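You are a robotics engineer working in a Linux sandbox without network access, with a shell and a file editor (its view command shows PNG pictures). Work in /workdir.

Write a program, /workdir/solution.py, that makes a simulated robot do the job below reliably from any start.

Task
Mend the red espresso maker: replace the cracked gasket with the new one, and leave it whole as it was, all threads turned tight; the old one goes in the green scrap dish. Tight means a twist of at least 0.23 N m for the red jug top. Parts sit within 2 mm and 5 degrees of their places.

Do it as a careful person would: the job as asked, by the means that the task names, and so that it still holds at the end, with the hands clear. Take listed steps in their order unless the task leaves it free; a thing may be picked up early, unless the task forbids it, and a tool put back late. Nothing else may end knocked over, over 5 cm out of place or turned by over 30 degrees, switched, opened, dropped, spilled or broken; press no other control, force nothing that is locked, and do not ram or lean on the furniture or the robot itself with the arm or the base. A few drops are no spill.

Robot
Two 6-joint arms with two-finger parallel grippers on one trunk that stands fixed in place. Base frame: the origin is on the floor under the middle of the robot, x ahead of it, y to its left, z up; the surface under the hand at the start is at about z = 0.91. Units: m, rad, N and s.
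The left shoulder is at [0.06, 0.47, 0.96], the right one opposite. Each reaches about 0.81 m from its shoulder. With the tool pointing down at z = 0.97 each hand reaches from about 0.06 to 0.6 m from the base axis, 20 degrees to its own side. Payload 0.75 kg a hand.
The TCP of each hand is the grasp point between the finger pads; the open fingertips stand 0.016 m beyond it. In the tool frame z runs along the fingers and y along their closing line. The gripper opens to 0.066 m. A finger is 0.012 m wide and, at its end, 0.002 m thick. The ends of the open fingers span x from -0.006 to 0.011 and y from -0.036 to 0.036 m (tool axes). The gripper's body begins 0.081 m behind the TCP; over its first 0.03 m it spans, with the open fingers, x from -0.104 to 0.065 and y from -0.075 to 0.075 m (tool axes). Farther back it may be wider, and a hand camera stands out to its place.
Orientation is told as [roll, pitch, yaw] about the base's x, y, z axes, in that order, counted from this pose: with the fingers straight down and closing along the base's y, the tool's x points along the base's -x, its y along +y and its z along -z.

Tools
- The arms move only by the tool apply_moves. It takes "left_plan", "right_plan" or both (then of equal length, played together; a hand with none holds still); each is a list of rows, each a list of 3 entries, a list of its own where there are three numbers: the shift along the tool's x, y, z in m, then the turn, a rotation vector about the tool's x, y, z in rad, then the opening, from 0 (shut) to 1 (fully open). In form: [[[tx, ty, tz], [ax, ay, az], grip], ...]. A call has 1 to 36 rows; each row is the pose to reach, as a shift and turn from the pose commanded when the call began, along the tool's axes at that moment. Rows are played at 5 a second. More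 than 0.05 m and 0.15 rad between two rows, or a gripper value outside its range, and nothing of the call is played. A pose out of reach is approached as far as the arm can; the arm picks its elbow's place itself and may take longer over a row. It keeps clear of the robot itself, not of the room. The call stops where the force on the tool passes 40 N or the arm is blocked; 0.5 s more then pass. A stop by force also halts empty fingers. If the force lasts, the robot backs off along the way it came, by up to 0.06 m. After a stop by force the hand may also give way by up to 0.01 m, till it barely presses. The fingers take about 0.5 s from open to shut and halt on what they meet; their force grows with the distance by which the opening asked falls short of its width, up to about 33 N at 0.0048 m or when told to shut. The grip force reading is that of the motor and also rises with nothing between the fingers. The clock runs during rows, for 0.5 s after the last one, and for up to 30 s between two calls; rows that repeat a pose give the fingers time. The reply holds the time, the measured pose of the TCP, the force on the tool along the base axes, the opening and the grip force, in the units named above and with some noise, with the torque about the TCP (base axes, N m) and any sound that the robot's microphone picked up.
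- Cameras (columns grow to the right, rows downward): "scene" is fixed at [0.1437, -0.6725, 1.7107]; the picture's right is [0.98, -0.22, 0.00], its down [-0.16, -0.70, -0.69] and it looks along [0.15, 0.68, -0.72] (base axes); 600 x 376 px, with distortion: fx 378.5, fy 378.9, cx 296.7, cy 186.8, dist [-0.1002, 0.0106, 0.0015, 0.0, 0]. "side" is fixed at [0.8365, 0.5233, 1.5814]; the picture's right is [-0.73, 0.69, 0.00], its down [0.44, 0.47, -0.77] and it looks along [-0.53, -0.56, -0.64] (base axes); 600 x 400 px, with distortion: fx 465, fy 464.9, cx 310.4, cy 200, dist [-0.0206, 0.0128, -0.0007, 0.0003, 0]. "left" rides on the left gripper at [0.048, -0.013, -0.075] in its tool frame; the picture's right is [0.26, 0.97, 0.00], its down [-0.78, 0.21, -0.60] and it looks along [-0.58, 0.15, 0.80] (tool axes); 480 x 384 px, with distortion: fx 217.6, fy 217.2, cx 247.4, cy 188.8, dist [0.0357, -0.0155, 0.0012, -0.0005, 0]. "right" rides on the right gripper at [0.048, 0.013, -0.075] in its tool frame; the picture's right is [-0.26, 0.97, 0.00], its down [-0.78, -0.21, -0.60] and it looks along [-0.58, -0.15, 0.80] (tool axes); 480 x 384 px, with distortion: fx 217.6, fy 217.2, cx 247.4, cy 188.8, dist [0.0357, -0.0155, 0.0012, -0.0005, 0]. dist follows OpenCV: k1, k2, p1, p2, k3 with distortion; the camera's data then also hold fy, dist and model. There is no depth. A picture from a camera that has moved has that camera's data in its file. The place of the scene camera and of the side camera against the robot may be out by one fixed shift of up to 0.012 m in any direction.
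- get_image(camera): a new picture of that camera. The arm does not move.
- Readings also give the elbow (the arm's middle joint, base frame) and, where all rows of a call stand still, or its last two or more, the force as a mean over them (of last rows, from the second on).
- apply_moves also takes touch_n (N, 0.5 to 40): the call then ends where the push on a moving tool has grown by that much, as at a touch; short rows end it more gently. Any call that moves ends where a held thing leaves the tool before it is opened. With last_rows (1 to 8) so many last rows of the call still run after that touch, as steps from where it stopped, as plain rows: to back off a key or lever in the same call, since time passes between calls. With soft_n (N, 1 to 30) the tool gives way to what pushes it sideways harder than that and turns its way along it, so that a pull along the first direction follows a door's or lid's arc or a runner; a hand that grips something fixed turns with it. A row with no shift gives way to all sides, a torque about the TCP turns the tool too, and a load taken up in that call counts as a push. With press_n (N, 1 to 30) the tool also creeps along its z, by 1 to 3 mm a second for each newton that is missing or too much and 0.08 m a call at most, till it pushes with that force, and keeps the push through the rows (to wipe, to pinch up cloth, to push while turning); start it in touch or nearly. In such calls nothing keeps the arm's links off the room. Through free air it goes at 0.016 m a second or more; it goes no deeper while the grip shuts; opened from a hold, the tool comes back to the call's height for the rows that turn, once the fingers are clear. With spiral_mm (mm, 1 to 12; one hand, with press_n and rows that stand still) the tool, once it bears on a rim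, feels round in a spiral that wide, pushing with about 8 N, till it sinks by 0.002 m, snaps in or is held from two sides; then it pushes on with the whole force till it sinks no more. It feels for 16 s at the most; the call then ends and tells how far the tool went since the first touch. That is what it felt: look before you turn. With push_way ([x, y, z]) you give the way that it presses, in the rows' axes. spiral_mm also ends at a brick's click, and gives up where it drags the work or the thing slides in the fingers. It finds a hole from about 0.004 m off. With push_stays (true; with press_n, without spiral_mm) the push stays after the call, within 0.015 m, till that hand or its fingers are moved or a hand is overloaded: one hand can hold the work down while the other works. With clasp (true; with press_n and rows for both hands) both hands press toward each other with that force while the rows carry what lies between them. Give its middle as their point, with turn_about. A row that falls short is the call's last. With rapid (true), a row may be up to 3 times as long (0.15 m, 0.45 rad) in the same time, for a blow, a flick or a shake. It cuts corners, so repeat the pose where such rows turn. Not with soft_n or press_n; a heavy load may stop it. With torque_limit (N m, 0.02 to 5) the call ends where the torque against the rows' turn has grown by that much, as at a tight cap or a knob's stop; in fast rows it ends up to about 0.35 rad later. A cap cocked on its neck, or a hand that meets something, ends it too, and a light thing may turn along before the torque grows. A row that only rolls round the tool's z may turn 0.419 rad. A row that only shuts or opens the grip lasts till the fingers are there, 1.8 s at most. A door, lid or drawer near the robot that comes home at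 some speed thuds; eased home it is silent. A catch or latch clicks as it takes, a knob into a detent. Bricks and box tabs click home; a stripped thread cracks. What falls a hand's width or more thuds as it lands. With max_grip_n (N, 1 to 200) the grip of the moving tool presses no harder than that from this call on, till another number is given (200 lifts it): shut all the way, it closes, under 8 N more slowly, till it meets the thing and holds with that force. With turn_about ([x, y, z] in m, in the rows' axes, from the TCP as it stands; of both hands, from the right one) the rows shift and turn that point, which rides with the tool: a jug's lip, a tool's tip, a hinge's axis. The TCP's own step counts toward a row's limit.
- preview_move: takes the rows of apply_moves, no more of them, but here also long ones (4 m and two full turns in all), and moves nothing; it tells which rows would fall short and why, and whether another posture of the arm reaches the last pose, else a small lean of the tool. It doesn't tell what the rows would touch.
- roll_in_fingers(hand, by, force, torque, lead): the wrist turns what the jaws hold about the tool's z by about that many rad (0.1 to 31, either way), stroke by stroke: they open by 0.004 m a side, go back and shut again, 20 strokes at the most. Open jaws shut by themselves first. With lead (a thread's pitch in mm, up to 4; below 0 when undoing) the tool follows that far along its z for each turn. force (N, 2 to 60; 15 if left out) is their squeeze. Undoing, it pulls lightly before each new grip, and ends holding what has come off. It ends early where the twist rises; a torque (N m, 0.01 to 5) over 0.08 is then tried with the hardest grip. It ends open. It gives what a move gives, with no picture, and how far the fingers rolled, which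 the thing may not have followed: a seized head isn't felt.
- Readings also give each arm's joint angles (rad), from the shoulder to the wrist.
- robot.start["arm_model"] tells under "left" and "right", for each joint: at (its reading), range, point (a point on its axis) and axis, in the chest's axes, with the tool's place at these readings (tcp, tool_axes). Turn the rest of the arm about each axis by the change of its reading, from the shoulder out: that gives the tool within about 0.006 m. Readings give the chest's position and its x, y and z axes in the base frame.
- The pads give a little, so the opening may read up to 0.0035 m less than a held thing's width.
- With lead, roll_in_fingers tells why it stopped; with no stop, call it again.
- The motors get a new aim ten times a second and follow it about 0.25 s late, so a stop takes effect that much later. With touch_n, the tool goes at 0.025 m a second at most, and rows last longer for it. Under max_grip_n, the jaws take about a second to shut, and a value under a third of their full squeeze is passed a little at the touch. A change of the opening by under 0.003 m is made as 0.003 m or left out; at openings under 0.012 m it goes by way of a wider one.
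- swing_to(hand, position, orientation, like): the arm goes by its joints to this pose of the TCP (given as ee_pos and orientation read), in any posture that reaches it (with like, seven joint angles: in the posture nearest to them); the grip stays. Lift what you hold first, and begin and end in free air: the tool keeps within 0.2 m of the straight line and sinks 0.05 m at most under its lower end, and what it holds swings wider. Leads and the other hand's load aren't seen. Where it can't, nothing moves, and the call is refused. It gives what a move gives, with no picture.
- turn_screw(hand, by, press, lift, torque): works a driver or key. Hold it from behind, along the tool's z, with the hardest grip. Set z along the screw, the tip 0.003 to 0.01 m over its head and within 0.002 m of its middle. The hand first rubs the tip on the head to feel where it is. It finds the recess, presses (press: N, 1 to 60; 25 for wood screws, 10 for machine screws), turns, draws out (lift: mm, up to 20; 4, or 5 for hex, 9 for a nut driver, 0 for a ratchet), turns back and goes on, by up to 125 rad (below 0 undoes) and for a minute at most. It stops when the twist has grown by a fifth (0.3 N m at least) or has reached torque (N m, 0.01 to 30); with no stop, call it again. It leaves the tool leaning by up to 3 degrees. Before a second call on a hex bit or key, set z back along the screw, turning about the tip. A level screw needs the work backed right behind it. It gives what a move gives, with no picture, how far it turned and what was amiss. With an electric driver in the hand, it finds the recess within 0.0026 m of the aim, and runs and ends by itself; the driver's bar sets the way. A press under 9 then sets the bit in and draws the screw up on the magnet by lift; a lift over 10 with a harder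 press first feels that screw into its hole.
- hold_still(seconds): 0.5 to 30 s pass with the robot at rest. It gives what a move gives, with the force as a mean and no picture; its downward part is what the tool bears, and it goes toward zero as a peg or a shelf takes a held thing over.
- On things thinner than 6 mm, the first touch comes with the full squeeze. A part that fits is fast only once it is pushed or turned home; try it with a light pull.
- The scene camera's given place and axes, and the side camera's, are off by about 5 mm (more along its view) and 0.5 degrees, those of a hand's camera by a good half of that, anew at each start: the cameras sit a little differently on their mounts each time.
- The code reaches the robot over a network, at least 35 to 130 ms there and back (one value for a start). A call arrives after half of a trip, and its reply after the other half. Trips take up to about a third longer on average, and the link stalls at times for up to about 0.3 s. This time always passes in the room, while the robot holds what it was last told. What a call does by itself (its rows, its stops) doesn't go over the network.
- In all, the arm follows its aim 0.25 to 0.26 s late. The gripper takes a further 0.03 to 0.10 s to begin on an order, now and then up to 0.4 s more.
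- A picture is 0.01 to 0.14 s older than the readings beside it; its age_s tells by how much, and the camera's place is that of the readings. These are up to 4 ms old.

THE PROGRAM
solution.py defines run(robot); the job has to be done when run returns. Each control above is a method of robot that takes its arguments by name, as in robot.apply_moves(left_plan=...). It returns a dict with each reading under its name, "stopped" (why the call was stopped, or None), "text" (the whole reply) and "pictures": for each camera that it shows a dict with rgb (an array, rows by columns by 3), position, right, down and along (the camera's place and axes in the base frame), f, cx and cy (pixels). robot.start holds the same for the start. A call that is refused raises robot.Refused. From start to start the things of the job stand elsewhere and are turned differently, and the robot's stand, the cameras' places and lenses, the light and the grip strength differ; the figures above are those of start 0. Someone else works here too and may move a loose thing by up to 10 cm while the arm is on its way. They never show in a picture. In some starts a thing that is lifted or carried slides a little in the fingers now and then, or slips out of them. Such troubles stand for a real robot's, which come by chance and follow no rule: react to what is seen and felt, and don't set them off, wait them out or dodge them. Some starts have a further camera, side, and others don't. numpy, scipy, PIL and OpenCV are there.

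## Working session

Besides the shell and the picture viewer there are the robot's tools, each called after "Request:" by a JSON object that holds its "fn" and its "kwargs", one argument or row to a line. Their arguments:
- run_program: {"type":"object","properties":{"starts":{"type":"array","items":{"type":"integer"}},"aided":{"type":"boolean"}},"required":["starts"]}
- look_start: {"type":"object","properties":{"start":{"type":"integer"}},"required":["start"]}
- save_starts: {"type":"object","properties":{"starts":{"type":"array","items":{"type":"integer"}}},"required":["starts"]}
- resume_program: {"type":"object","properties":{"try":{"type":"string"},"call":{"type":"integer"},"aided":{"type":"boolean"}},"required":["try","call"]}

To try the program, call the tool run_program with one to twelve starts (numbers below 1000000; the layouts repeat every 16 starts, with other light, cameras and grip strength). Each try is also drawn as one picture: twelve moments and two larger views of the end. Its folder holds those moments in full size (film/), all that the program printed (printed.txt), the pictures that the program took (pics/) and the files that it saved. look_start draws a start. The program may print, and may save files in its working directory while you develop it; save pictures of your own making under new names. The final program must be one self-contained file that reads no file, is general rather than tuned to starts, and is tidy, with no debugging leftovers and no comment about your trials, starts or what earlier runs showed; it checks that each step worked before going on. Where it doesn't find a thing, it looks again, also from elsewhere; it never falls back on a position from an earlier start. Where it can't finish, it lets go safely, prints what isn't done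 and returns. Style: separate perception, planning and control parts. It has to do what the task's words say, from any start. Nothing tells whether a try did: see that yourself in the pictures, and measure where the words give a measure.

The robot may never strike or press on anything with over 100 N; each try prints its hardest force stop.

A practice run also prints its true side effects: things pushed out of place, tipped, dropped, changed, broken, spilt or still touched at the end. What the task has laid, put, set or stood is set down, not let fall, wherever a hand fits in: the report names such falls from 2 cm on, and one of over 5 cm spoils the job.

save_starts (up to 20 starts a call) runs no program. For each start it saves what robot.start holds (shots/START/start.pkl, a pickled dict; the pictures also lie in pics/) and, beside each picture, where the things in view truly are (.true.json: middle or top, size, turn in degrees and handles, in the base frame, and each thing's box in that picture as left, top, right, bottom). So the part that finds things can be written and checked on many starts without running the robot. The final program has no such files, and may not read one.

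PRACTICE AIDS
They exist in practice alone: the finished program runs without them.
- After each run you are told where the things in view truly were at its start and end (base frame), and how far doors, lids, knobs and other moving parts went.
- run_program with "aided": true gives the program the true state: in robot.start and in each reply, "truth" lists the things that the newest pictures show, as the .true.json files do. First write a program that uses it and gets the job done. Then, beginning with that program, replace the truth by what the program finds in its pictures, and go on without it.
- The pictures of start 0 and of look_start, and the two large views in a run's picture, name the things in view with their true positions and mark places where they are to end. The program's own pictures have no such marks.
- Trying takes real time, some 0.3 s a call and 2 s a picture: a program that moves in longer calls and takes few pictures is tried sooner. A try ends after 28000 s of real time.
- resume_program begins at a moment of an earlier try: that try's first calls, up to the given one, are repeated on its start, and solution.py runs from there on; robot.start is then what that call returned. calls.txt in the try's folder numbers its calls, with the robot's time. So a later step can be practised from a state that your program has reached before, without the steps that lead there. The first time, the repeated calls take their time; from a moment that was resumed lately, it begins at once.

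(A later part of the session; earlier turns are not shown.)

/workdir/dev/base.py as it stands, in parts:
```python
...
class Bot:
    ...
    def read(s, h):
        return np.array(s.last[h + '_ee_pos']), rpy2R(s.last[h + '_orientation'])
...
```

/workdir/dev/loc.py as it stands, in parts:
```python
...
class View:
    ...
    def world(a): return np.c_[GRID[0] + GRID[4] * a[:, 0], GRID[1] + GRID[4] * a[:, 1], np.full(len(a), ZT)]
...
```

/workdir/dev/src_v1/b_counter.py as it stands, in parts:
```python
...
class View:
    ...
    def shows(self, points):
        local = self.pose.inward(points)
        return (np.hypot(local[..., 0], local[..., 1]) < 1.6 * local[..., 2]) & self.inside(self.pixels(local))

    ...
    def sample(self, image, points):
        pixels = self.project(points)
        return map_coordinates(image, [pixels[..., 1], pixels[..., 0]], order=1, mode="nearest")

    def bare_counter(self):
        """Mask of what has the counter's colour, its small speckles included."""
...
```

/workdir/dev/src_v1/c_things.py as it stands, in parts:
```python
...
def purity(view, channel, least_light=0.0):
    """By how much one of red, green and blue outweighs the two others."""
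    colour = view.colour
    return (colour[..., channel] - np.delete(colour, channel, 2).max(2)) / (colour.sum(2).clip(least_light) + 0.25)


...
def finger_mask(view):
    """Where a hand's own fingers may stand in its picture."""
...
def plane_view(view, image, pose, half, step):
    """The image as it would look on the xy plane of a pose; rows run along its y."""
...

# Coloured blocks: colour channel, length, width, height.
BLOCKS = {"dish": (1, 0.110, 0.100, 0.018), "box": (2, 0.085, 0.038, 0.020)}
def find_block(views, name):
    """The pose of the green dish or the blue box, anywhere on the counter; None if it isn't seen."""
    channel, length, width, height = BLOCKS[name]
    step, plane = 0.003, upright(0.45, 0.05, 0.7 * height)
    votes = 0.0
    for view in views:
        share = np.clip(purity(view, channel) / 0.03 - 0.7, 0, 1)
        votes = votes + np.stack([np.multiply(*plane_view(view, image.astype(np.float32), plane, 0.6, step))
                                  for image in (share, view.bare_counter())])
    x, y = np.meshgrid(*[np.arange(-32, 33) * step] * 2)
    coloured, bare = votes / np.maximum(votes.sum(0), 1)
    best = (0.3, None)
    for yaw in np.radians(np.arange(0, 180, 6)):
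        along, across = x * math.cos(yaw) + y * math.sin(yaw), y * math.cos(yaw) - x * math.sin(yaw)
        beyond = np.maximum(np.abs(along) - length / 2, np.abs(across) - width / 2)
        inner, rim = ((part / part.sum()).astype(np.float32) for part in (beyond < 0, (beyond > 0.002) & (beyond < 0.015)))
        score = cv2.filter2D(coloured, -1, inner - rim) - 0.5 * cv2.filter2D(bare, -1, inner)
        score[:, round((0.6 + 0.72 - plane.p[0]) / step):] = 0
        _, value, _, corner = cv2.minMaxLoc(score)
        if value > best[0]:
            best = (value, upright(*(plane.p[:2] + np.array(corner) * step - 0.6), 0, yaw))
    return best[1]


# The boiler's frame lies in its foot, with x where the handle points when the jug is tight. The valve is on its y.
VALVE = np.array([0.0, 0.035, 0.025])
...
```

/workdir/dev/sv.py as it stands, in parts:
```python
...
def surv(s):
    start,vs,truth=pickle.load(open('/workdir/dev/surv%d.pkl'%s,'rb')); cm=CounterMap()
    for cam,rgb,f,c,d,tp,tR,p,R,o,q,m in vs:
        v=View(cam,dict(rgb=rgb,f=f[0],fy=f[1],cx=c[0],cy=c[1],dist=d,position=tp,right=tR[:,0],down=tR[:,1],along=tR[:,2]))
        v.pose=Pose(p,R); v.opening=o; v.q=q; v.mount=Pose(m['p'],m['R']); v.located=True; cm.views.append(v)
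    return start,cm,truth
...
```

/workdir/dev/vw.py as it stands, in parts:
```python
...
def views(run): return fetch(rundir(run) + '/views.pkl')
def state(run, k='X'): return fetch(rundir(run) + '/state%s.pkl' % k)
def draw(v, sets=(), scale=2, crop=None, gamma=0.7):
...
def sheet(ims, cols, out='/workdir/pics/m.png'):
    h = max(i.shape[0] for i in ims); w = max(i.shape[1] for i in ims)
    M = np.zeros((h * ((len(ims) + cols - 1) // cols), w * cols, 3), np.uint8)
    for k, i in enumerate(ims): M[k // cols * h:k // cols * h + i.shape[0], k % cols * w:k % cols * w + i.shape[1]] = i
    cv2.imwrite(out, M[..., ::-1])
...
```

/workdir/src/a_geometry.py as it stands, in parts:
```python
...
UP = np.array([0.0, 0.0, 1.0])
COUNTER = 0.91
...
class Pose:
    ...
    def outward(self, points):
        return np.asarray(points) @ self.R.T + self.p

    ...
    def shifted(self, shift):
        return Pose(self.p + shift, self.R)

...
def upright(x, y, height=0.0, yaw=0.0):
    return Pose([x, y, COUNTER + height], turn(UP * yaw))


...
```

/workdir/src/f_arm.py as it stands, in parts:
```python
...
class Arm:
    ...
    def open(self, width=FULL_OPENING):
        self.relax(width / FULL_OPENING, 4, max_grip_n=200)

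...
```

```bash
cd /workdir; cat src/h_job.py; cat dev/sv.py dev/vw.py dev/lib.py dev/lg.py dev/pl.py; ls dev/*.pkl shots; ls runs | tail -5
```

```text
# ----------------------------------------------------------------------------
# Control: the job
# ----------------------------------------------------------------------------

HOLD_SLACK = np.array([0.0007, 0.0007, 0.001, 0.015, 0.015, 0.02])
HOLD_WIDTHS = (0.0595, 0.0629)
CRANK_SLACK = np.array([0.0015, 0.001, 0.0015, 0.015, 0.015, 0.03])
TIGHT_TORQUE = 0.65
LOOSENING_TORQUE = 1.6
LONGEST_STROKE = 5.2
OVERTURN = 0.6
SNUG = math.radians(35)


class Job:
    def __init__(self, robot):
        self.link, self.world = Link(robot), World()
        self.hands = Hands(self.link, self.world)
        self.arms, self.planner = self.hands.arms, self.hands.planner
        self.setup = None

    def steps(self):
        return [("find the things", self.survey),
                ("take the jug off", self.take_jug_off),
                ("lay the filter plate aside", self.park_plate),
                ("put the cracked gasket in the dish", self.scrap_gasket),
                ("fit the new gasket", lambda: self.fit("new gasket")),
                ("put the filter plate back", lambda: self.fit("plate")),
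                ("put the jug back", self.fit_jug),
                ("screw the jug tight", self.tighten),
                ("stand the pot where it stood", self.restore)]

    # Finding the things

    def survey(self):
        world, counter = self.world, self.world.counter
        counter.add(View("scene", self.link.robot.start["pictures"]["scene"]))
        for arm in self.arms.values():
            views = []
            for pose in lookouts(arm.hand):
                arm.swing(arm.chain.posture(pose))
                views.append(arm.look())
                if views[-1].located:
                    counter.add(views[-1])
            arm.mount = fit_mount(arm.nominal_mount, views) or arm.mount
            for view in views:
                view.mount = arm.mount
        counter.adjust()
        self._relearn()
        jug = next(filter(None, (find_jug(view, None) for view in counter.views[::-1])), None)
        if jug is None:
            raise Trouble("the red espresso maker is not to be found")
        world.note("jug", jug)
        arm = self.arms[self.planner.nearest_hand(jug.p)]
        self.hands.travel(arm, arm.chain.leaned(above(arm.chain, jug.p, 0.185)))
        view = arm.look()
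        counter.add(view)
        jug, size, share = fit_edges(view, jug, [0.03, 0.03, 0, 0, 0, 0], jug_edges, (25, 15, 8, 4, 3), True)
        say("size", size, share)
        counter.rescale(jug.p, 1 / size)
        self._relearn()
        world.note("jug", handle_yaw([view], jug))
        for name in BLOCKS:
            world.places[name] = find_block(counter.views, name)
        world.places["new gasket"] = lying("new gasket", world.places["box"].p, FLOORS["box"])
        world.chart()

    def _relearn(self):
        for arm in self.arms.values():
            arm.forget()
            for view in self.world.counter.views:
                if view.camera == arm.hand:
                    arm.learn(view)

    # Two hands at the pot

    def arrange(self):
        """Stands the pot so that both hands can work at it."""
        world, boiler = self.world, self.world.places["boiler"]
        self.setup = setup = self.planner.setup()
        say("setup", setup.worker, setup.boiler, math.degrees(setup.way))
        if apart(boiler, setup.boiler) > 0.002 or abs(wrapped(boiler.yaw - setup.boiler.yaw)) > 0.02:
            self.hands.bring("jug", [world.jug_on(setup.boiler)], keep_turn=True)
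        if apart(world.places["boiler"], setup.boiler) > 0.012:
            raise Setback("the pot does not stand where it was put")

    @contextmanager
    def boiler_held(self):
        """The helper grips the boiler's waist from the side, and presses it on the counter."""
        world, arm, way = self.world, self.arms[self.setup.helper], self.setup.way
        self.hands.travel(arm, holder_pose(world.places["boiler"], way, WATCH_BACK), FULL_OPENING)
        reached = WATCH_BACK
        try:
            for back, ease in ((0.06, 4), (0.04, 2), (0.018, 1), (0.0, 1)):
                if not world.align(arm.look()):
                    raise Missing("jug")
                goal, reached = holder_pose(world.places["boiler"], way, back), back
                arm.move(goal, 0.003 + back / 5)
                arm.settle(goal, ease * HOLD_SLACK)
            world.touched()
            say("holder", arm.shut())
            if not HOLD_WIDTHS[0] < arm.opening < HOLD_WIDTHS[1]:
                raise Setback("the fingers did not close on the boiler's waist")
            arm.relax(rows=3, press=13)
            yield
        finally:
            arm.open()
            arm.follow([holder_pose(world.places["boiler"], way, back) for back in np.arange(reached, WATCH_BACK + 0.001, 0.008)])

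    def crank(self, arm, sense, span, limit):
        """Turns the jug with the open hand as a spanner, till the torque passes a limit. Gives the last torque."""
        hands = self.hands
        hands.travel(arm, arm.chain.leaned(spanner_pose(self.world.places["jug"], sense, 0, SPANNER_SLACK, 0.05)), FULL_OPENING)
        for up in (0.022, 0.0):
            jug = hands.confirm(arm, "jug")
            goal = spanner_pose(jug, sense, 0, SPANNER_SLACK, up)
            arm.move(goal, 0.005 + up / 4)
            arm.settle(goal, CRANK_SLACK)
        arm.move(spanner_pose(jug, sense), twist=0.04)
        angle, torque = 0.0, 0.0
        while angle < span and torque < limit:
            step = 0.09 if sense > 0 or torque < 0.25 else 0.03
            arm.follow([spanner_pose(jug, sense, angle + step * share) for share in (1 / 3, 2 / 3, 1)], rest=2)
            angle, torque = angle + step, arm.wrist_torque
            say("crank", angle, torque, self.hands.other(arm).opening)
        angle = sense * wrapped(arm.pose.yaw - spanner_pose(jug, sense).yaw)
        self.world.turn_jug(sense * angle)
        arm.move(spanner_pose(jug, sense, angle, SPANNER_SLACK), twist=0.05)
        arm.move(arm.chain.leaned(spanner_pose(jug, sense, angle, SPANNER_SLACK, 0.04)), 0.008)
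        return torque

    def twirl(self, arm, angle):
        """Turns the jug by its knob in one stroke, and keeps hold of it."""
        jug = self.world.places["jug"]
        spin = bearing(jug.p - arm.chain.shoulder) - angle / 2 - jug.yaw
        self.hands.take(arm, "jug", Pose([0, 0, 0]).spun(spin) @ grip_on("jug", arm.hand, 0))
        before = arm.pose.height
        arm.screw(angle, SEATS["jug"] * angle / THREAD, 12)
        say("twirl", angle, arm.wrist_torque, arm.pose.height - before)
        self.world.turn_jug(angle)

    def read_valve(self, arm):
        for pose in valve_lookouts(arm.chain, self.world.places["boiler"]):
            self.hands.travel(arm, pose)
            view = arm.look()
            if (self.world.twist is None or self.world.recheck("jug", view)) and self.world.read_valve(view):
                say("valve", self.world.places["boiler"], self.world.twist and math.degrees(self.world.twist))
                return
        raise Trouble("the boiler's valve is not to be found")

    def take_jug_off(self):
        world, hands = self.world, self.hands
        if world.twist is None:
            return
        if world.twist < CRANK_SPAN / 2:
            self.arrange()
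            with self.boiler_held():
                self.crank(self.arms[self.setup.worker], 1, CRANK_SPAN, LOOSENING_TORQUE)
        worker, helper = self.arms[self.setup.worker], self.arms[self.setup.helper]
        hands.travel(helper, holder_pose(world.places["boiler"], self.setup.way, WATCH_BACK))
        if THREAD + OVERTURN - world.twist > LONGEST_STROKE:
            self.twirl(worker, (THREAD + OVERTURN - world.twist) / 2)
            hands.let_go(worker, "jug")
        self.twirl(worker, max(OVERTURN, THREAD + OVERTURN - world.twist))
        worker.relax()
        standing = worker.pose
        hands.held = hands.held._replace(grip=world.places["jug"].inverse() @ standing)
        worker.rise(0.019, 0.003)
        if not shows_old_gasket(helper.look(), world.places["boiler"]):
            worker.move(standing.shifted(UP * -0.002), 0.003)
            hands.let_go(worker, "jug")
            self.read_valve(worker)
            raise Setback("the jug does not come off")
        hands.retire(helper)
        world.opened(worker.pose @ hands.held.grip.inverse())
        carries = (self.planner.carry(worker.hand, "jug", spot, grip=hands.held.grip) for spot in self.planner.parking("jug", worker.hand))
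        hands.deliver(next(filter(None, carries)).target)

    # The parts

    def park_plate(self):
        world = self.world
        if world.off_seat("plate") < 0.06:
            self.hands.bring("plate", self.planner.parking("plate", self.planner.nearest_hand(world.places["boiler"].p)))

    def scrap_gasket(self):
        world, name = self.world, "old gasket"
        if world.off_seat(name) < 0.005:
            self.hands.unseat(name)
        if not world.in_dish(name):
            self.hands.bring(name, [lying(name, world.places["dish"].p, FLOORS["dish"])], "dish")
        if not world.in_dish(name):
            raise Setback("the cracked gasket does not lie in the dish")

    def fit(self, name):
        """Lays a flat part in its seat on the boiler."""
        world = self.world
        if world.off_seat(name) > 0.004:
            self.hands.bring(name, [world.seat(name)], "boiler")
        if world.off_seat(name) < 0.004 and (name == "plate" or not world.seated(name)):
            self.centre(name)
        if not world.seated(name):
            raise Setback(f"the {name} does not lie in its seat")

    def centre(self, name):
        """Lines a part up with the boiler's neck, by closing the fingers lightly on both, twice crosswise."""
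        world, hands = self.world, self.hands
        arm = hands.alone(self.planner.nearest_hand(world.places["boiler"].p))
        for roll in (-math.pi / 4, math.pi / 4):
            hands.travel(arm, above(arm.chain, world.places["boiler"].p, 0.075, roll), FULL_OPENING)
            middle = (hands.confirm(arm, name).p + world.places["boiler"].p) / 2
            goal = above(arm.chain, middle, 0.0555, roll)
            arm.settle(goal.shifted(UP * 0.014), 3 * HOLD_SLACK)
            arm.move(goal, 0.004)
            arm.settle(goal, np.array([0.0015, 0.0007, 0.0012, 0.01, 0.02, 0.1]))
            say("centre", arm.shut(5))
            arm.open()
            arm.rise(0.02)
        hands.confirm(arm, name)

    def fit_jug(self):
        if self.world.twist is None:
            self.hands.bring("jug", [self.world.seat("jug").spun(THREAD)], "boiler", keep_turn=True)

    def tighten(self):
        world, hands = self.world, self.hands
        arm = hands.alone(self.planner.nearest_hand(world.places["jug"].p))
        if world.twist > CRANK_SPAN:
            strokes = math.ceil((world.twist - SNUG) / LONGEST_STROKE)
            for angle in [(SNUG - world.twist) / strokes] * strokes:
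                self.twirl(arm, angle)
                hands.let_go(arm, "jug")
        self.read_valve(arm)
        if world.twist > CRANK_SPAN:
            raise Setback("the jug does not screw down")
        self.arrange()
        with self.boiler_held():
            torque = self.crank(self.arms[self.setup.worker], -1, world.twist + 0.3, TIGHT_TORQUE)
        say("tight", torque, math.degrees(world.twist))
        if torque < TIGHT_TORQUE or world.twist > 0.25:
            raise Setback("the jug does not get tight")

    def restore(self):
        world = self.world
        if apart(world.places["boiler"], world.home) > 0.02 or abs(wrapped(world.places["jug"].yaw - world.home.yaw)) > 0.25:
            self.hands.bring("jug", [world.home], keep_turn=True)

    # Going through the steps

    def persist(self, step):
        """Does a step, which takes up its work again wherever a setback has left it."""
        for attempts_left in reversed(range(6)):
            try:
                return step()
            except Setback as setback:
                say("SETBACK", setback)
                self.hands.set_down()
                if not attempts_left:
                    raise
                if isinstance(setback, Missing):
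                    self.hands.search(setback.name)

    def withdraw(self):
        with suppress(Trouble):
            self.hands.set_down()
        for arm in sorted(self.arms.values(), key=lambda arm: -arm.pose.height):
            with suppress(Trouble):
                self.hands.retire(arm)


def run(robot):
    job = Job(robot)
    steps = job.steps()
    try:
        while steps:
            job.persist(steps[0][1])
            del steps[0]
    except Trouble as trouble:
        print(f"Stopped, as {trouble}. Not done: {'; '.join(what for what, _ in steps)}.")
    finally:
        job.withdraw()
exec(open('/workdir/dev/views.py').read())
def surv(s):
    start,vs,truth=pickle.load(open('/workdir/dev/surv%d.pkl'%s,'rb')); cm=CounterMap()
    for cam,rgb,f,c,d,tp,tR,p,R,o,q,m in vs:
        v=View(cam,dict(rgb=rgb,f=f[0],fy=f[1],cx=c[0],cy=c[1],dist=d,position=tp,right=tR[:,0],down=tR[:,1],along=tR[:,2]))
        v.pose=Pose(p,R); v.opening=o; v.q=q; v.mount=Pose(m['p'],m['R']); v.located=True; cm.views.append(v)
    return start,cm,truth
def topview(v):
    P=np.stack([MAP_X,MAP_Y,np.full_like(MAP_X,COUNTER)],-1); px=v.project(P).astype(np.float32)
    return cv2.remap(v.rgb,px[...,0],px[...,1],cv2.INTER_LINEAR)
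exec(open('/workdir/dev/lib.py').read())
def rundir(run): return sorted(glob.glob('/workdir/runs/%s*' % run))[-1]
def views(run): return fetch(rundir(run) + '/views.pkl')
def state(run, k='X'): return fetch(rundir(run) + '/state%s.pkl' % k)
def draw(v, sets=(), scale=2, crop=None, gamma=0.7):
    im = (255 * (v.rgb / 255.) ** gamma).astype(np.uint8)
    im = cv2.resize(im, None, fx=scale, fy=scale, interpolation=cv2.INTER_CUBIC)
    for pts, col in sets:
        for u in v.project(np.asarray(pts).reshape(-1, 3)):
            if abs(u).max() < 5000: cv2.circle(im, tuple(((u + 0.5) * scale - 0.5).round().astype(int).tolist()), 1, col, -1)
    if crop is not None:
        c = ((v.project(crop[0]) + 0.5) * scale).astype(int); h = crop[1]
        im = cv2.copyMakeBorder(im, 2 * h, 2 * h, 2 * h, 2 * h, cv2.BORDER_CONSTANT)[c[1] + h:c[1] + 3 * h, c[0] + h:c[0] + 3 * h].copy()
    cv2.putText(im, '%s %s' % (getattr(v, 'n', ''), v.camera), (4, 14), 0, 0.5, (255, 255, 0), 1)
    return im
def sheet(ims, cols, out='/workdir/pics/m.png'):
    h = max(i.shape[0] for i in ims); w = max(i.shape[1] for i in ims)
    M = np.zeros((h * ((len(ims) + cols - 1) // cols), w * cols, 3), np.uint8)
    for k, i in enumerate(ims): M[k // cols * h:k // cols * h + i.shape[0], k % cols * w:k % cols * w + i.shape[1]] = i
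    cv2.imwrite(out, M[..., ::-1])
if __name__ == '__main__' and len(sys.argv) > 2 and sys.argv[0].endswith('vw.py'):
    lo, hi = int(sys.argv[2]), int(sys.argv[3]); vs = [v for v in views(sys.argv[1]) if lo <= v.n <= hi]
    sheet([draw(v, scale=float(sys.argv[4]) if len(sys.argv) > 4 else 1) for v in vs], min(len(vs), int(sys.argv[5]) if len(sys.argv) > 5 else 4))
import glob
VERBOSE=0; RESUME=None; LAST=99
for f in sorted(glob.glob('/workdir/src/*.py')) + ['/workdir/dev/hook2.py']:
    exec(compile(open(f).read(), f, 'exec'))
import pickle,sys,glob
log=pickle.load(open(sorted(glob.glob('/workdir/runs/%s*'%sys.argv[1]))[-1]+'/log.pkl','rb'))
for n,name,k,r in log:
    if int(sys.argv[2])<=n<=int(sys.argv[3]):
        h=sys.argv[4] if len(sys.argv)>4 else 'left'
        if h=='text': print(n,name,k,r['text'])
        else: print(n,name[:5],{a:b for a,b in k.items() if a in('max_grip_n','camera','hand','touch_n')},r.get('clock'),r.get(h+'_ee_pos'),'F',r.get(h+'_force'),'T',r.get(h+'_torque'),'o',r.get(h+'_opening'),r.get(h+'_grasp_force'),'q',r.get(h+'_joint angles'))
exec(open('/workdir/dev/sv.py').read())
import sys, os
def world_of(s):
    f='/workdir/dev/world%d.pkl'%s
    if not os.path.exists(f):
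        start,cm,truth=surv(s); w=World(); w.counter=cm
        T=truth['two-cup boiler']; w.note('jug',upright(*T['centre'][:2],0,math.radians(T['yaw']+180)))
        for n in BLOCKS: w.places[n]=find_block(cm.views,n)
        w.places['new gasket']=lying('new gasket',w.places['box'].p,0.02)
        w.chart(); pickle.dump((start,{k:(v.p,v.R) for k,v in w.places.items()},(w.room_map,w.front)),open(f,'wb'))
    start,pl,rm=pickle.load(open(f,'rb')); w=World(); w.places={k:Pose(*v) for k,v in pl.items()}; w.room_map,w.front=rm
    return w,Planner(w,{h:Chain(start,h) for h in HANDS})
def fc(c):
    if c is None: return 'NONE'
    pitch=math.asin(c.grip.R[:,0][2]) ; return '%s pitch %.2f to (%.3f,%.3f)'%(c.hand[0],pitch,*c.target.p[:2])
if __name__=='__main__':
  ims=[]
  for s in map(int,sys.argv[1:]):
    w,P=world_of(s); home=w.places['boiler']; t=time.time(); st=P.setup(home); t1=time.time()-t
    im=cv2.cvtColor(((w.room_map>0)*60+195).astype(np.uint8),cv2.COLOR_GRAY2RGB)
    def px(p): return tuple(((np.array(p[:2])-MAP_ORIGIN)/MAP_STEP).round().astype(int).tolist())
    def dr(sol,col):
        for x,y,_,_,r in sol: cv2.circle(im,px((x,y)),round(r*1000),col,2)
    dr(w.solids(),(0,0,0))
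    for b in hand_balls(holder_pose(st.boiler,st.way)): cv2.circle(im,px(b),round(b[3]*1000),(0,160,255),1)
    out=['%d %s move %.0f turn %.0f way %.0f strain %.2f %.1fs'%(s,st.worker,1000*norm(st.boiler.p-home.p),math.degrees(wrapped(st.boiler.yaw-home.yaw)),math.degrees(st.way),P._strain(st,w.solids('jug','boiler')),t1)]
    def go(name,targets,keep=False,hands=None,**k):
        t=time.time(); c=None
        for T in targets:
            for h in hands or sorted(HANDS,key=lambda h:P._distance(h,T.p)[0]):
                c=c or P.carry(h,name,T,0.001,keep,**k)
        if c:
            path=P.path(c,w.places[name]); cv2.polylines(im,[np.array([px(p.p) for p in path])],False,(255,0,255),2)
            w.note(name,c.target); dr(placed(SOLIDS[name],c.target),(255,0,0))
            out.append('%s: %s top %.0f %.1fs'%(name,fc(c),1000*max(p.height+SOLIDS[w.load(name)[-1]][0][1] for p in path),time.time()-t))
        else: out.append(name+': NONE')
        return c
    go('jug',[st.boiler],True)
    w.note('jug',st.boiler); w.twist=None; w.places['jug']=w.seat('jug').spun(math.pi)
    go('jug',P.parking('jug',st.worker),hands=[st.worker])
    w.places['plate']=w.seat('plate'); go('plate',P.parking('plate',st.worker),hands=[st.worker])
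    w.places['old gasket']=w.seat('old gasket')
    for name,T in (('old gasket',lying('old gasket',w.places['dish'].p,0.004)),('new gasket',w.seat('new gasket'))):
        if not go(name,[T],pitches=4):
            t=time.time(); c=P.relay(name,T,0.002,4); out.append('relay '+fc(c)+' %.1fs'%(time.time()-t))
            if c: w.note(name,c.target); dr(placed(SOLIDS[name],c.target),(0,200,0)); go(name,[T],pitches=4)
    go('plate',[w.seat('plate')]); go('jug',[w.seat('jug').spun(math.pi)],True)
    del w.places['plate'],w.places['new gasket']; w.twist=0; w.note('jug',st.boiler); go('jug',[home],True)
    print('\n    '.join([out[0],' | '.join(out[1:])]))
    im=cv2.resize(np.ascontiguousarray(im[100:,:450][::-1]),None,fx=0.45,fy=0.45,interpolation=cv2.INTER_AREA); cv2.putText(im,str(s),(5,20),0,0.7,(0,0,0)); ims.append(im)
  sheet(ims,8)
dev/surv0.pkl
dev/surv1.pkl
dev/surv10.pkl
dev/surv11.pkl
dev/surv12.pkl
dev/surv13.pkl
dev/surv14.pkl
dev/surv15.pkl
dev/surv2.pkl
dev/surv3.pkl
dev/surv4.pkl
dev/surv5.pkl
dev/surv6.pkl
dev/surv7.pkl
dev/surv8.pkl
dev/surv9.pkl
dev/world0.pkl
dev/world1.pkl
dev/world10.pkl
dev/world11.pkl
dev/world12.pkl
dev/world13.pkl
dev/world14.pkl
dev/world15.pkl
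dev/world2.pkl
dev/world3.pkl
dev/world4.pkl
dev/world5.pkl
dev/world6.pkl
dev/world7.pkl
dev/world8.pkl
dev/world9.pkl

shots:
0
1
10
11
12
13
14
15
2
3
4
5
6
7
8
9
031_start0
032_start0
033_start0
034_start0
035_start0
```

```bash
cd /workdir; cat > dev/b2.py <<'E'
exec(open('/workdir/dev/vw.py').read())
job=state('035',4); vs=job.world.counter.views
ims=[]
for v in vs:
    share=np.clip(purity(v,2)/0.03-0.7,0,1)
    a=draw(v,scale=0.8); b=cv2.resize(np.dstack([share*255,v.bare_counter()*100.0,share*0]).astype(np.uint8),None,fx=0.8,fy=0.8)
    ims+= [a[:300,:384],b[:300,:384]]
sheet(ims,4)
E
python3 dev/b2.py
```

```text
(no output)
```

View /workdir/pics/m.png

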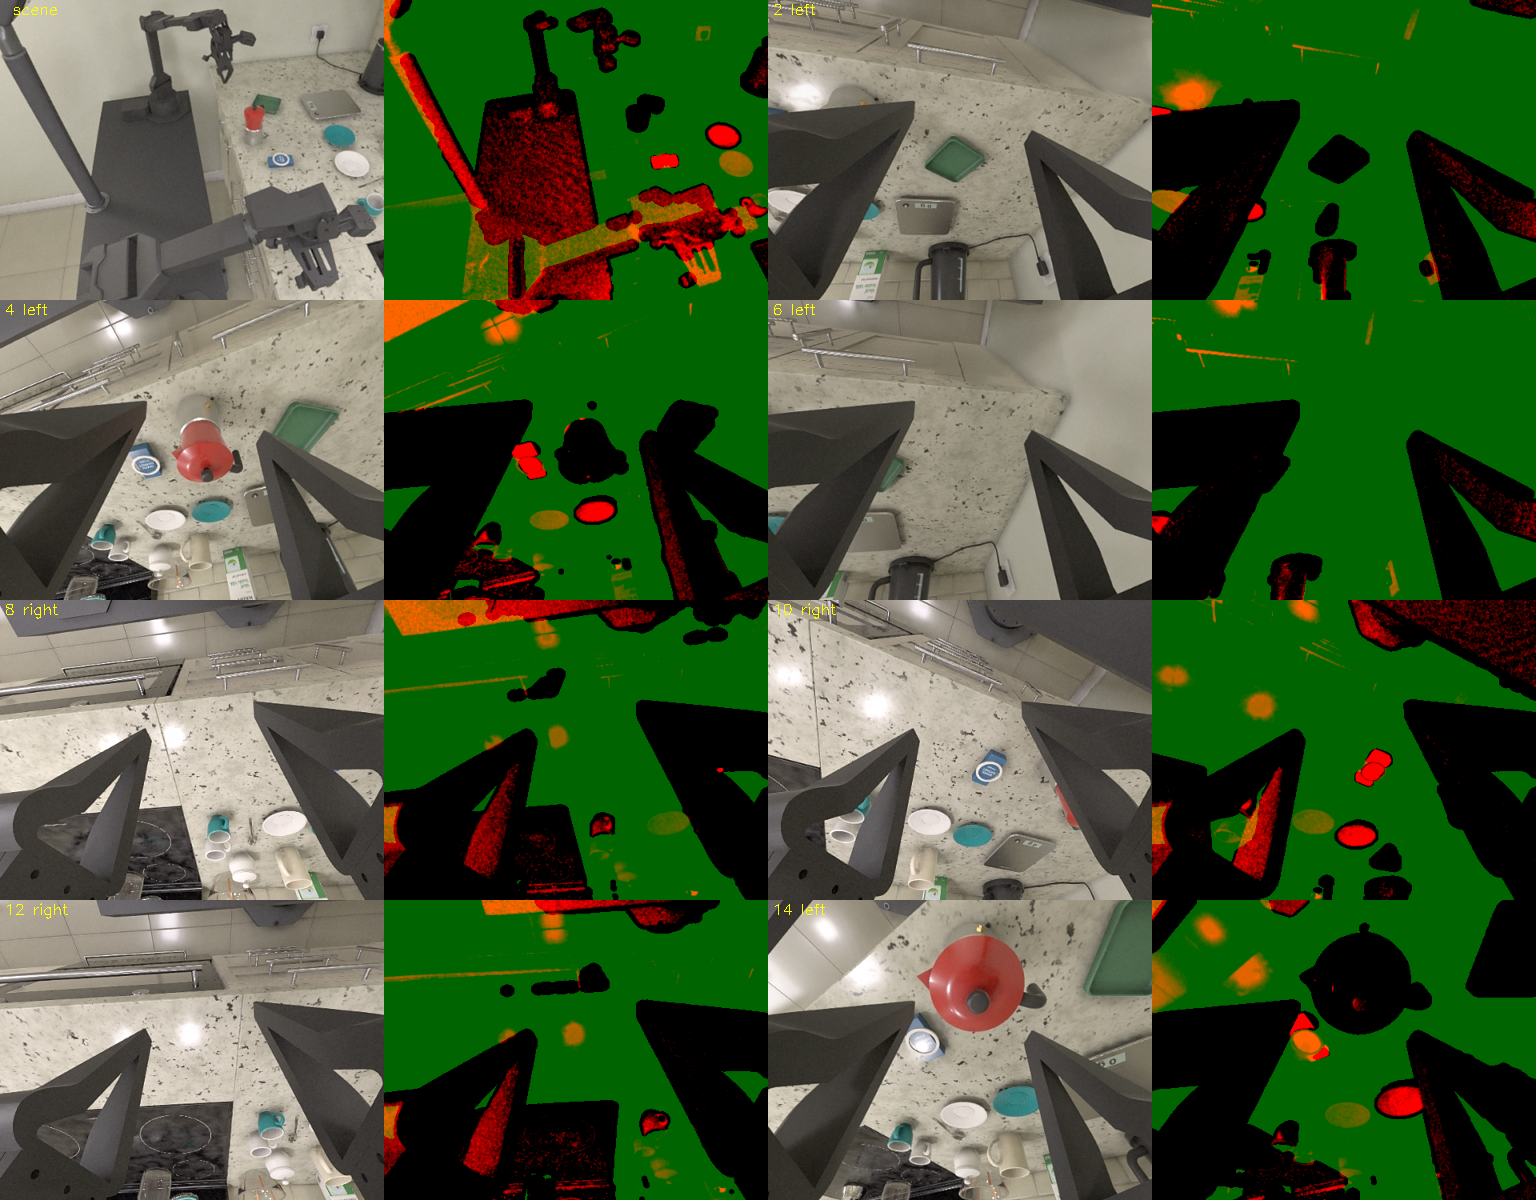

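```bash
cd /workdir; cat > dev/b3.py <<'E'
exec(open('/workdir/dev/sv.py').read())
for s in range(16):
    start,cm,truth=surv(s)
    if s==0: print(list(truth))
    B=[t for n,t in truth.items() if 'box' in n][0]; D=[t for n,t in truth.items() if 'dish' in n][0]
    out=[]
    for T,ch,h,(a,b) in ((B,2,0.02,(0.036,0.012)),(D,1,0.004,(0.03,0.03))):
        P=upright(*T['centre'][:2],h,math.radians(T['yaw'])); pts=P.outward([[x,y,0] for x in (-a,-a*.9,0,a*.9,a) for y in (-b,0,b)])
        o=[]
        for v in cm.views:
            if v.shows(pts).all() and v.sample(finger_mask(v),pts).max()==0: o.append('%.2f'%np.median(v.sample(purity(v,ch),pts)))
        out.append('%s %s'%(np.round(T['centre'][:2],2),' '.join(o)))
    print(s,' | '.join(out), np.round(truth['two-cup boiler']['centre'][:2],2))
E
python3 dev/b3.py
```

```text
['two-cup boiler', 'new gasket', 'red jug top', 'scrap', 'green scrap dish', 'spares box', 'kitchen scale tare button', 'espresso cup', 'top cutlery unit drawer']
0 [ 0.44 -0.02] 0.03 0.01 | [0.48 0.3 ] 0.08 0.08 [0.38 0.12]
1 [ 0.33 -0.04] 0.05 -0.00 | [0.44 0.4 ] 0.07 0.07 [0.38 0.12]
2 [ 0.39 -0.04] 0.02 0.03 -0.00 | [0.36 0.35] 0.08 0.08 0.08 0.07 [0.36 0.19]
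3 [0.33 0.04] 0.03 | [0.46 0.33] 0.04 0.08 0.07 [0.45 0.16]
4 [ 0.32 -0.04] 0.00 | [0.39 0.36] 0.08 0.08 0.07 [0.36 0.22]
5 [ 0.44 -0.08] 0.05 -0.16 -0.00 | [0.46 0.19] 0.07 0.06 [0.36 0.05]
6 [0.32 0.07] -0.00 0.00 | [0.34 0.38] 0.09 0.07 [0.35 0.2 ]
7 [ 0.45 -0.02] 0.02 0.01 -0.00 | [0.56 0.31] 0.07 0.08 0.08 [0.42 0.18]
8 [ 0.32 -0.08] 0.00 | [0.46 0.36] 0.08 0.08 0.08 0.07 [0.35 0.16]
9 [ 0.51 -0.09] 0.02 0.00 -0.00 | [0.52 0.39] 0.07 0.08 0.08 [0.4  0.24]
10 [ 0.44 -0.04] 0.07 0.01 0.00 | [0.46 0.26] 0.08 0.07 [0.36 0.09]
11 [0.38 0.02] -0.00 0.02 | [0.37 0.25] 0.08 0.07 0.08 [0.36 0.39]
12 [ 0.37 -0.02] 0.03 0.00 | [0.46 0.3 ] 0.08 0.08 [ 0.4  -0.14]
13 [ 0.48 -0.11] 0.01 0.00 -0.00 | [0.46 0.24] 0.08 0.08 [0.32 0.12]
14 [ 0.39 -0.06] 0.02 -0.00 | [0.51 0.4 ] 0.08 0.08 0.07 [0.41 0.1 ]
15 [ 0.46 -0.05] 0.08 -0.00 0.01 | [0.45 0.28] -0.39 0.09 [0.38 0.14]
```

```bash
cd /workdir; cat > dev/b3.py <<'E'
exec(open('/workdir/dev/sv.py').read())
for s in range(16):
    start,cm,truth=surv(s)
    B=truth['spares box']; P=find_block(cm.views,'box').shifted(UP*0.02)
    pts=P.outward([[x,y,0] for x in (-0.037,-.034,.034,.037) for y in (-0.012,0,0.012)]); o=[]
    for v in cm.views:
        if v.shows(pts).all() and v.sample(finger_mask(v),pts).max()==0: 
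            c=np.array([np.median(v.sample(v.colour[...,k],pts)) for k in range(3)]); o.append('%.2f %s'%(np.median(v.sample(purity(v,2),pts)),c.round(2)))
    C=truth.get('espresso cup',{}).get('centre')
    print(s,np.round(B['centre'][:2],3),P.p[:2].round(3),B['yaw'],round(math.degrees(P.yaw)),' '.join(o),C)
job=state('035',4)
for v in job.world.counter.views:
  for nm,p in (('cup',[0.657,-0.271,COUNTER+.014]),('saucer',[0.63,0.03,COUNTER+0.01]),('box',[0.444,-0.016,COUNTER+0.02])):
    pts=np.array(p)+[[x,y,0] for x in (-.02,0,.02) for y in (-.02,0,.02)]
    if v.shows(pts).all() and v.sample(finger_mask(v),pts).max()==0: print(v.camera,nm,np.sort(v.sample(purity(v,2),pts)).round(2))
E
python3 dev/b3.py
```

```text
0 [ 0.442 -0.023] [ 0.447 -0.016] -96.0 168 0.13 [0.43 0.63 0.94] 0.13 [0.47 0.65 0.95] 0.15 [0.33 0.55 0.84] [0.645, -0.27, 0.938]
1 [ 0.332 -0.042] [ 0.33  -0.043] -103.0 156 0.16 [0.35 0.6  0.95] [0.595, -0.27, 0.938]
2 [ 0.386 -0.037] [ 0.387 -0.04 ] -52.0 36 0.14 [0.41 0.61 0.91] 0.16 [0.33 0.55 0.85] [0.595, -0.27, 0.938]
3 [0.334 0.035] [0.333 0.041] -101.0 168 0.15 [0.39 0.62 0.95] 0.16 [0.39 0.61 0.95] [0.595, -0.22, 0.938]
4 [ 0.316 -0.045] [ 0.315 -0.046] -87.0 6 0.10 [0.59 0.72 1.01] [0.595, -0.27, 0.938]
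5 [ 0.435 -0.077] [ 0.435 -0.082] -87.0 6 0.16 [0.36 0.59 0.92] 0.04 [0.7  0.54 0.7 ] 0.16 [0.34 0.57 0.92] [0.595, -0.32, 0.938]
6 [0.325 0.072] [0.333 0.071] -80.0 12 0.12 [0.43 0.59 0.87] 0.15 [0.39 0.6  0.91] [0.595, -0.17, 0.938]
7 [ 0.447 -0.022] [ 0.453 -0.022] -92.0 174 0.12 [0.36 0.58 0.88] 0.14 [0.4  0.59 0.9 ] 0.15 [0.36 0.56 0.85] [0.645, -0.32, 0.938]
8 [ 0.32  -0.076] [ 0.318 -0.076] -75.0 12 0.16 [0.36 0.61 0.96] 0.17 [0.32 0.55 0.9 ] [0.595, -0.32, 0.938]
9 [ 0.511 -0.094] [ 0.51  -0.097] -99.0 174 0.15 [0.35 0.58 0.89] 0.12 [0.46 0.63 0.92] 0.15 [0.33 0.56 0.88] [0.645, -0.32, 0.938]
10 [ 0.445 -0.043] [ 0.444 -0.043] -115.0 150 0.16 [0.38 0.65 1.01] 0.13 [0.46 0.65 0.93] 0.14 [0.33 0.53 0.81] [0.595, -0.27, 0.938]
11 [0.381 0.019] [0.387 0.017] -79.0 6 0.14 [0.36 0.56 0.84] 0.14 [0.45 0.62 0.92] [0.595, -0.22, 0.938]
12 [ 0.372 -0.017] [ 0.369 -0.016] -110.0 162 0.13 [0.4  0.57 0.84] 0.16 [0.29 0.49 0.77] [0.595, -0.27, 0.938]
13 [ 0.476 -0.109] [ 0.48  -0.112] -122.0 144 0.17 [0.34 0.6  0.94] 0.13 [0.52 0.69 0.97] 0.16 [0.29 0.53 0.84] [0.595, -0.32, 0.938]
14 [ 0.387 -0.057] [ 0.384 -0.055] -70.0 18 0.16 [0.37 0.63 0.98] 0.16 [0.36 0.59 0.91] [0.595, -0.27, 0.938]
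15 [ 0.464 -0.054] [ 0.462 -0.055] -108.0 162 0.14 [0.39 0.59 0.92] 0.13 [0.52 0.7  1.04] 0.16 [0.33 0.56 0.9 ] [0.595, -0.32, 0.938]Traceback (most recent call last):
  File "/workdir/dev/b3.py", line 11, in <module>
    job=state('035',4)
        ^^^^^
NameError: name 'state' is not defined. Did you mean: 'save'?
```

```bash
cd /workdir; python3 - <<'E'
import re
p='src/c_things.py'; s=open(p).read()
old=s[s.index('# Coloured blocks'):s.index('    x, y = np.meshgrid(*[np.arange(-32, 33) * step] * 2)')]
new='''def greenness(view):
    return purity(view, 1) / 0.03 - 0.7


def blueness(view):
    """High for a true blue, and not for teal."""
    red, green, blue = np.moveaxis(view.colour, 2, 0)
    return np.minimum(blue - green, 2 * blue - 3 * green + red) / (view.colour.sum(2) + 0.25) / 0.04 - 1


# Coloured blocks: colour, length, width, height.
BLOCKS = {"dish": (greenness, 0.110, 0.100, 0.018), "box": (blueness, 0.085, 0.038, 0.020)}


def find_block(views, name):
    """The pose of the green dish or the blue box, anywhere on the counter; None if it isn't seen."""
    shade, length, width, height = BLOCKS[name]
    step, plane = 0.003, upright(0.45, 0.05, 0.7 * height)
    votes = 0.0
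    for view in views:
        share = np.clip(shade(view), 0, 1) * (finger_mask(view) == 0)
        votes = votes + np.stack([np.multiply(*plane_view(view, image.astype(np.float32), plane, 0.6, step))
                                  for image in (share, view.bare_counter() * (1 - share))])
'''
s=s.replace(old,new).replace("        share = np.clip(shade(view), 0, 1) * (finger_mask(view) == 0)\n","        share = np.clip(shade(view), 0, 1)\n")
s=s.replace("    return best[1]\n\n\n# The boiler's frame","    find_block.score = best[0]\n    return best[1]\n\n\n# The boiler's frame")
open(p,'w').write(s)
E
cat > dev/b3.py <<'E'
exec(open('/workdir/dev/sv.py').read()); exec(open('/workdir/dev/vw.py').read())
def two(vs,T):
    o=[]
    for n in BLOCKS:
        P=find_block(vs,n); o.append('%s %s %.2f'%(n,P and ((P.p[:2]-T[n])*1000).round(),find_block.score))
    return ' '.join(o)
for s in range(16):
    start,cm,truth=surv(s)
    T={'box':truth['spares box']['centre'][:2],'dish':truth['green scrap dish']['centre'][:2]}
    print(s,two(cm.views,T),'| scene',two(cm.views[:1],T))
job=state('035',4); T={'box':[.442,-.023],'dish':[.48,.3]}
print(two(job.world.counter.views,T))
for v in job.world.counter.views: print(two([v],T))
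E
python3 dev/b3.py
```

```text
0 dish [4. 9.] 0.84 box [2. 4.] 0.72 | scene dish [4. 9.] 0.77 box [2. 7.] 0.69
1 dish [-6. -4.] 0.85 box [-2.  2.] 0.70 | scene dish [-6. -7.] 0.81 box [-2.  2.] 0.68
2 dish [-1.  2.] 0.88 box [ 1. -3.] 0.65 | scene dish [-4.  2.] 0.89 box [ 1. -6.] 0.70
3 dish [-4.  2.] 0.88 box [-1.  6.] 0.74 | scene dish [-13.  -4.] 0.58 box [-1.  9.] 0.69
4 dish [ 0. -2.] 0.91 box [ 2. -1.] 0.72 | scene dish [ 0. -2.] 0.91 box [ 2. -1.] 0.75
5 dish [-2. -5.] 0.85 box [-3. -8.] 0.72 | scene dish [  4. -11.] 0.74 box [-0. -2.] 0.62
6 dish [3. 1.] 0.84 box [ 8. -1.] 0.81 | scene dish [0. 4.] 0.78 box [-13.  -4.] 0.79
7 dish [5. 9.] 0.74 box [6. 0.] 0.78 | scene dish [  2. -12.] 0.80 box [6. 9.] 0.64
8 dish [1. 4.] 0.84 box [-2.  0.] 0.81 | scene dish [1. 1.] 0.87 box [-2.  0.] 0.78
9 dish [1. 0.] 0.83 box [-1. -3.] 0.76 | scene dish [ 1. -3.] 0.86 box [2. 0.] 0.78
10 dish [-4. -2.] 0.84 box [-4.  0.] 0.74 | scene dish [-4. -5.] 0.87 box [-4.  3.] 0.65
11 dish [ 5. -1.] 0.93 box [ 9. -2.] 0.79 | scene dish [ 5. -1.] 0.92 box [ 3. -5.] 0.80
12 dish [-3. -2.] 0.86 box [-3.  1.] 0.64 | scene dish [-3. -2.] 0.90 box [0. 1.] 0.75
13 dish [ 0. -2.] 0.83 box [ 4. -3.] 0.75 | scene dish [ 0. -5.] 0.87 box [1. 0.] 0.73
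14 dish [-5.  5.] 0.75 box [0. 2.] 0.74 | scene dish [-5.  5.] 0.83 box [-3.  2.] 0.70
15 dish [-1.  0.] 0.90 box [ 1. -4.] 0.71 | scene dish None 0.30 box [4. 2.] 0.66
dish [6. 5.] 0.86 box [2. 4.] 0.62
dish [9. 8.] 0.77 box [2. 7.] 0.69
dish [6. 8.] 0.86 box None 0.30
dish [ 0. 11.] 0.64 box [5. 4.] 0.75
dish None 0.30 box None 0.30
dish None 0.30 box None 0.30
dish None 0.30 box [2. 7.] 0.71
dish None 0.30 box None 0.30
dish [ 6. -1.] 0.67 box None 0.30
```

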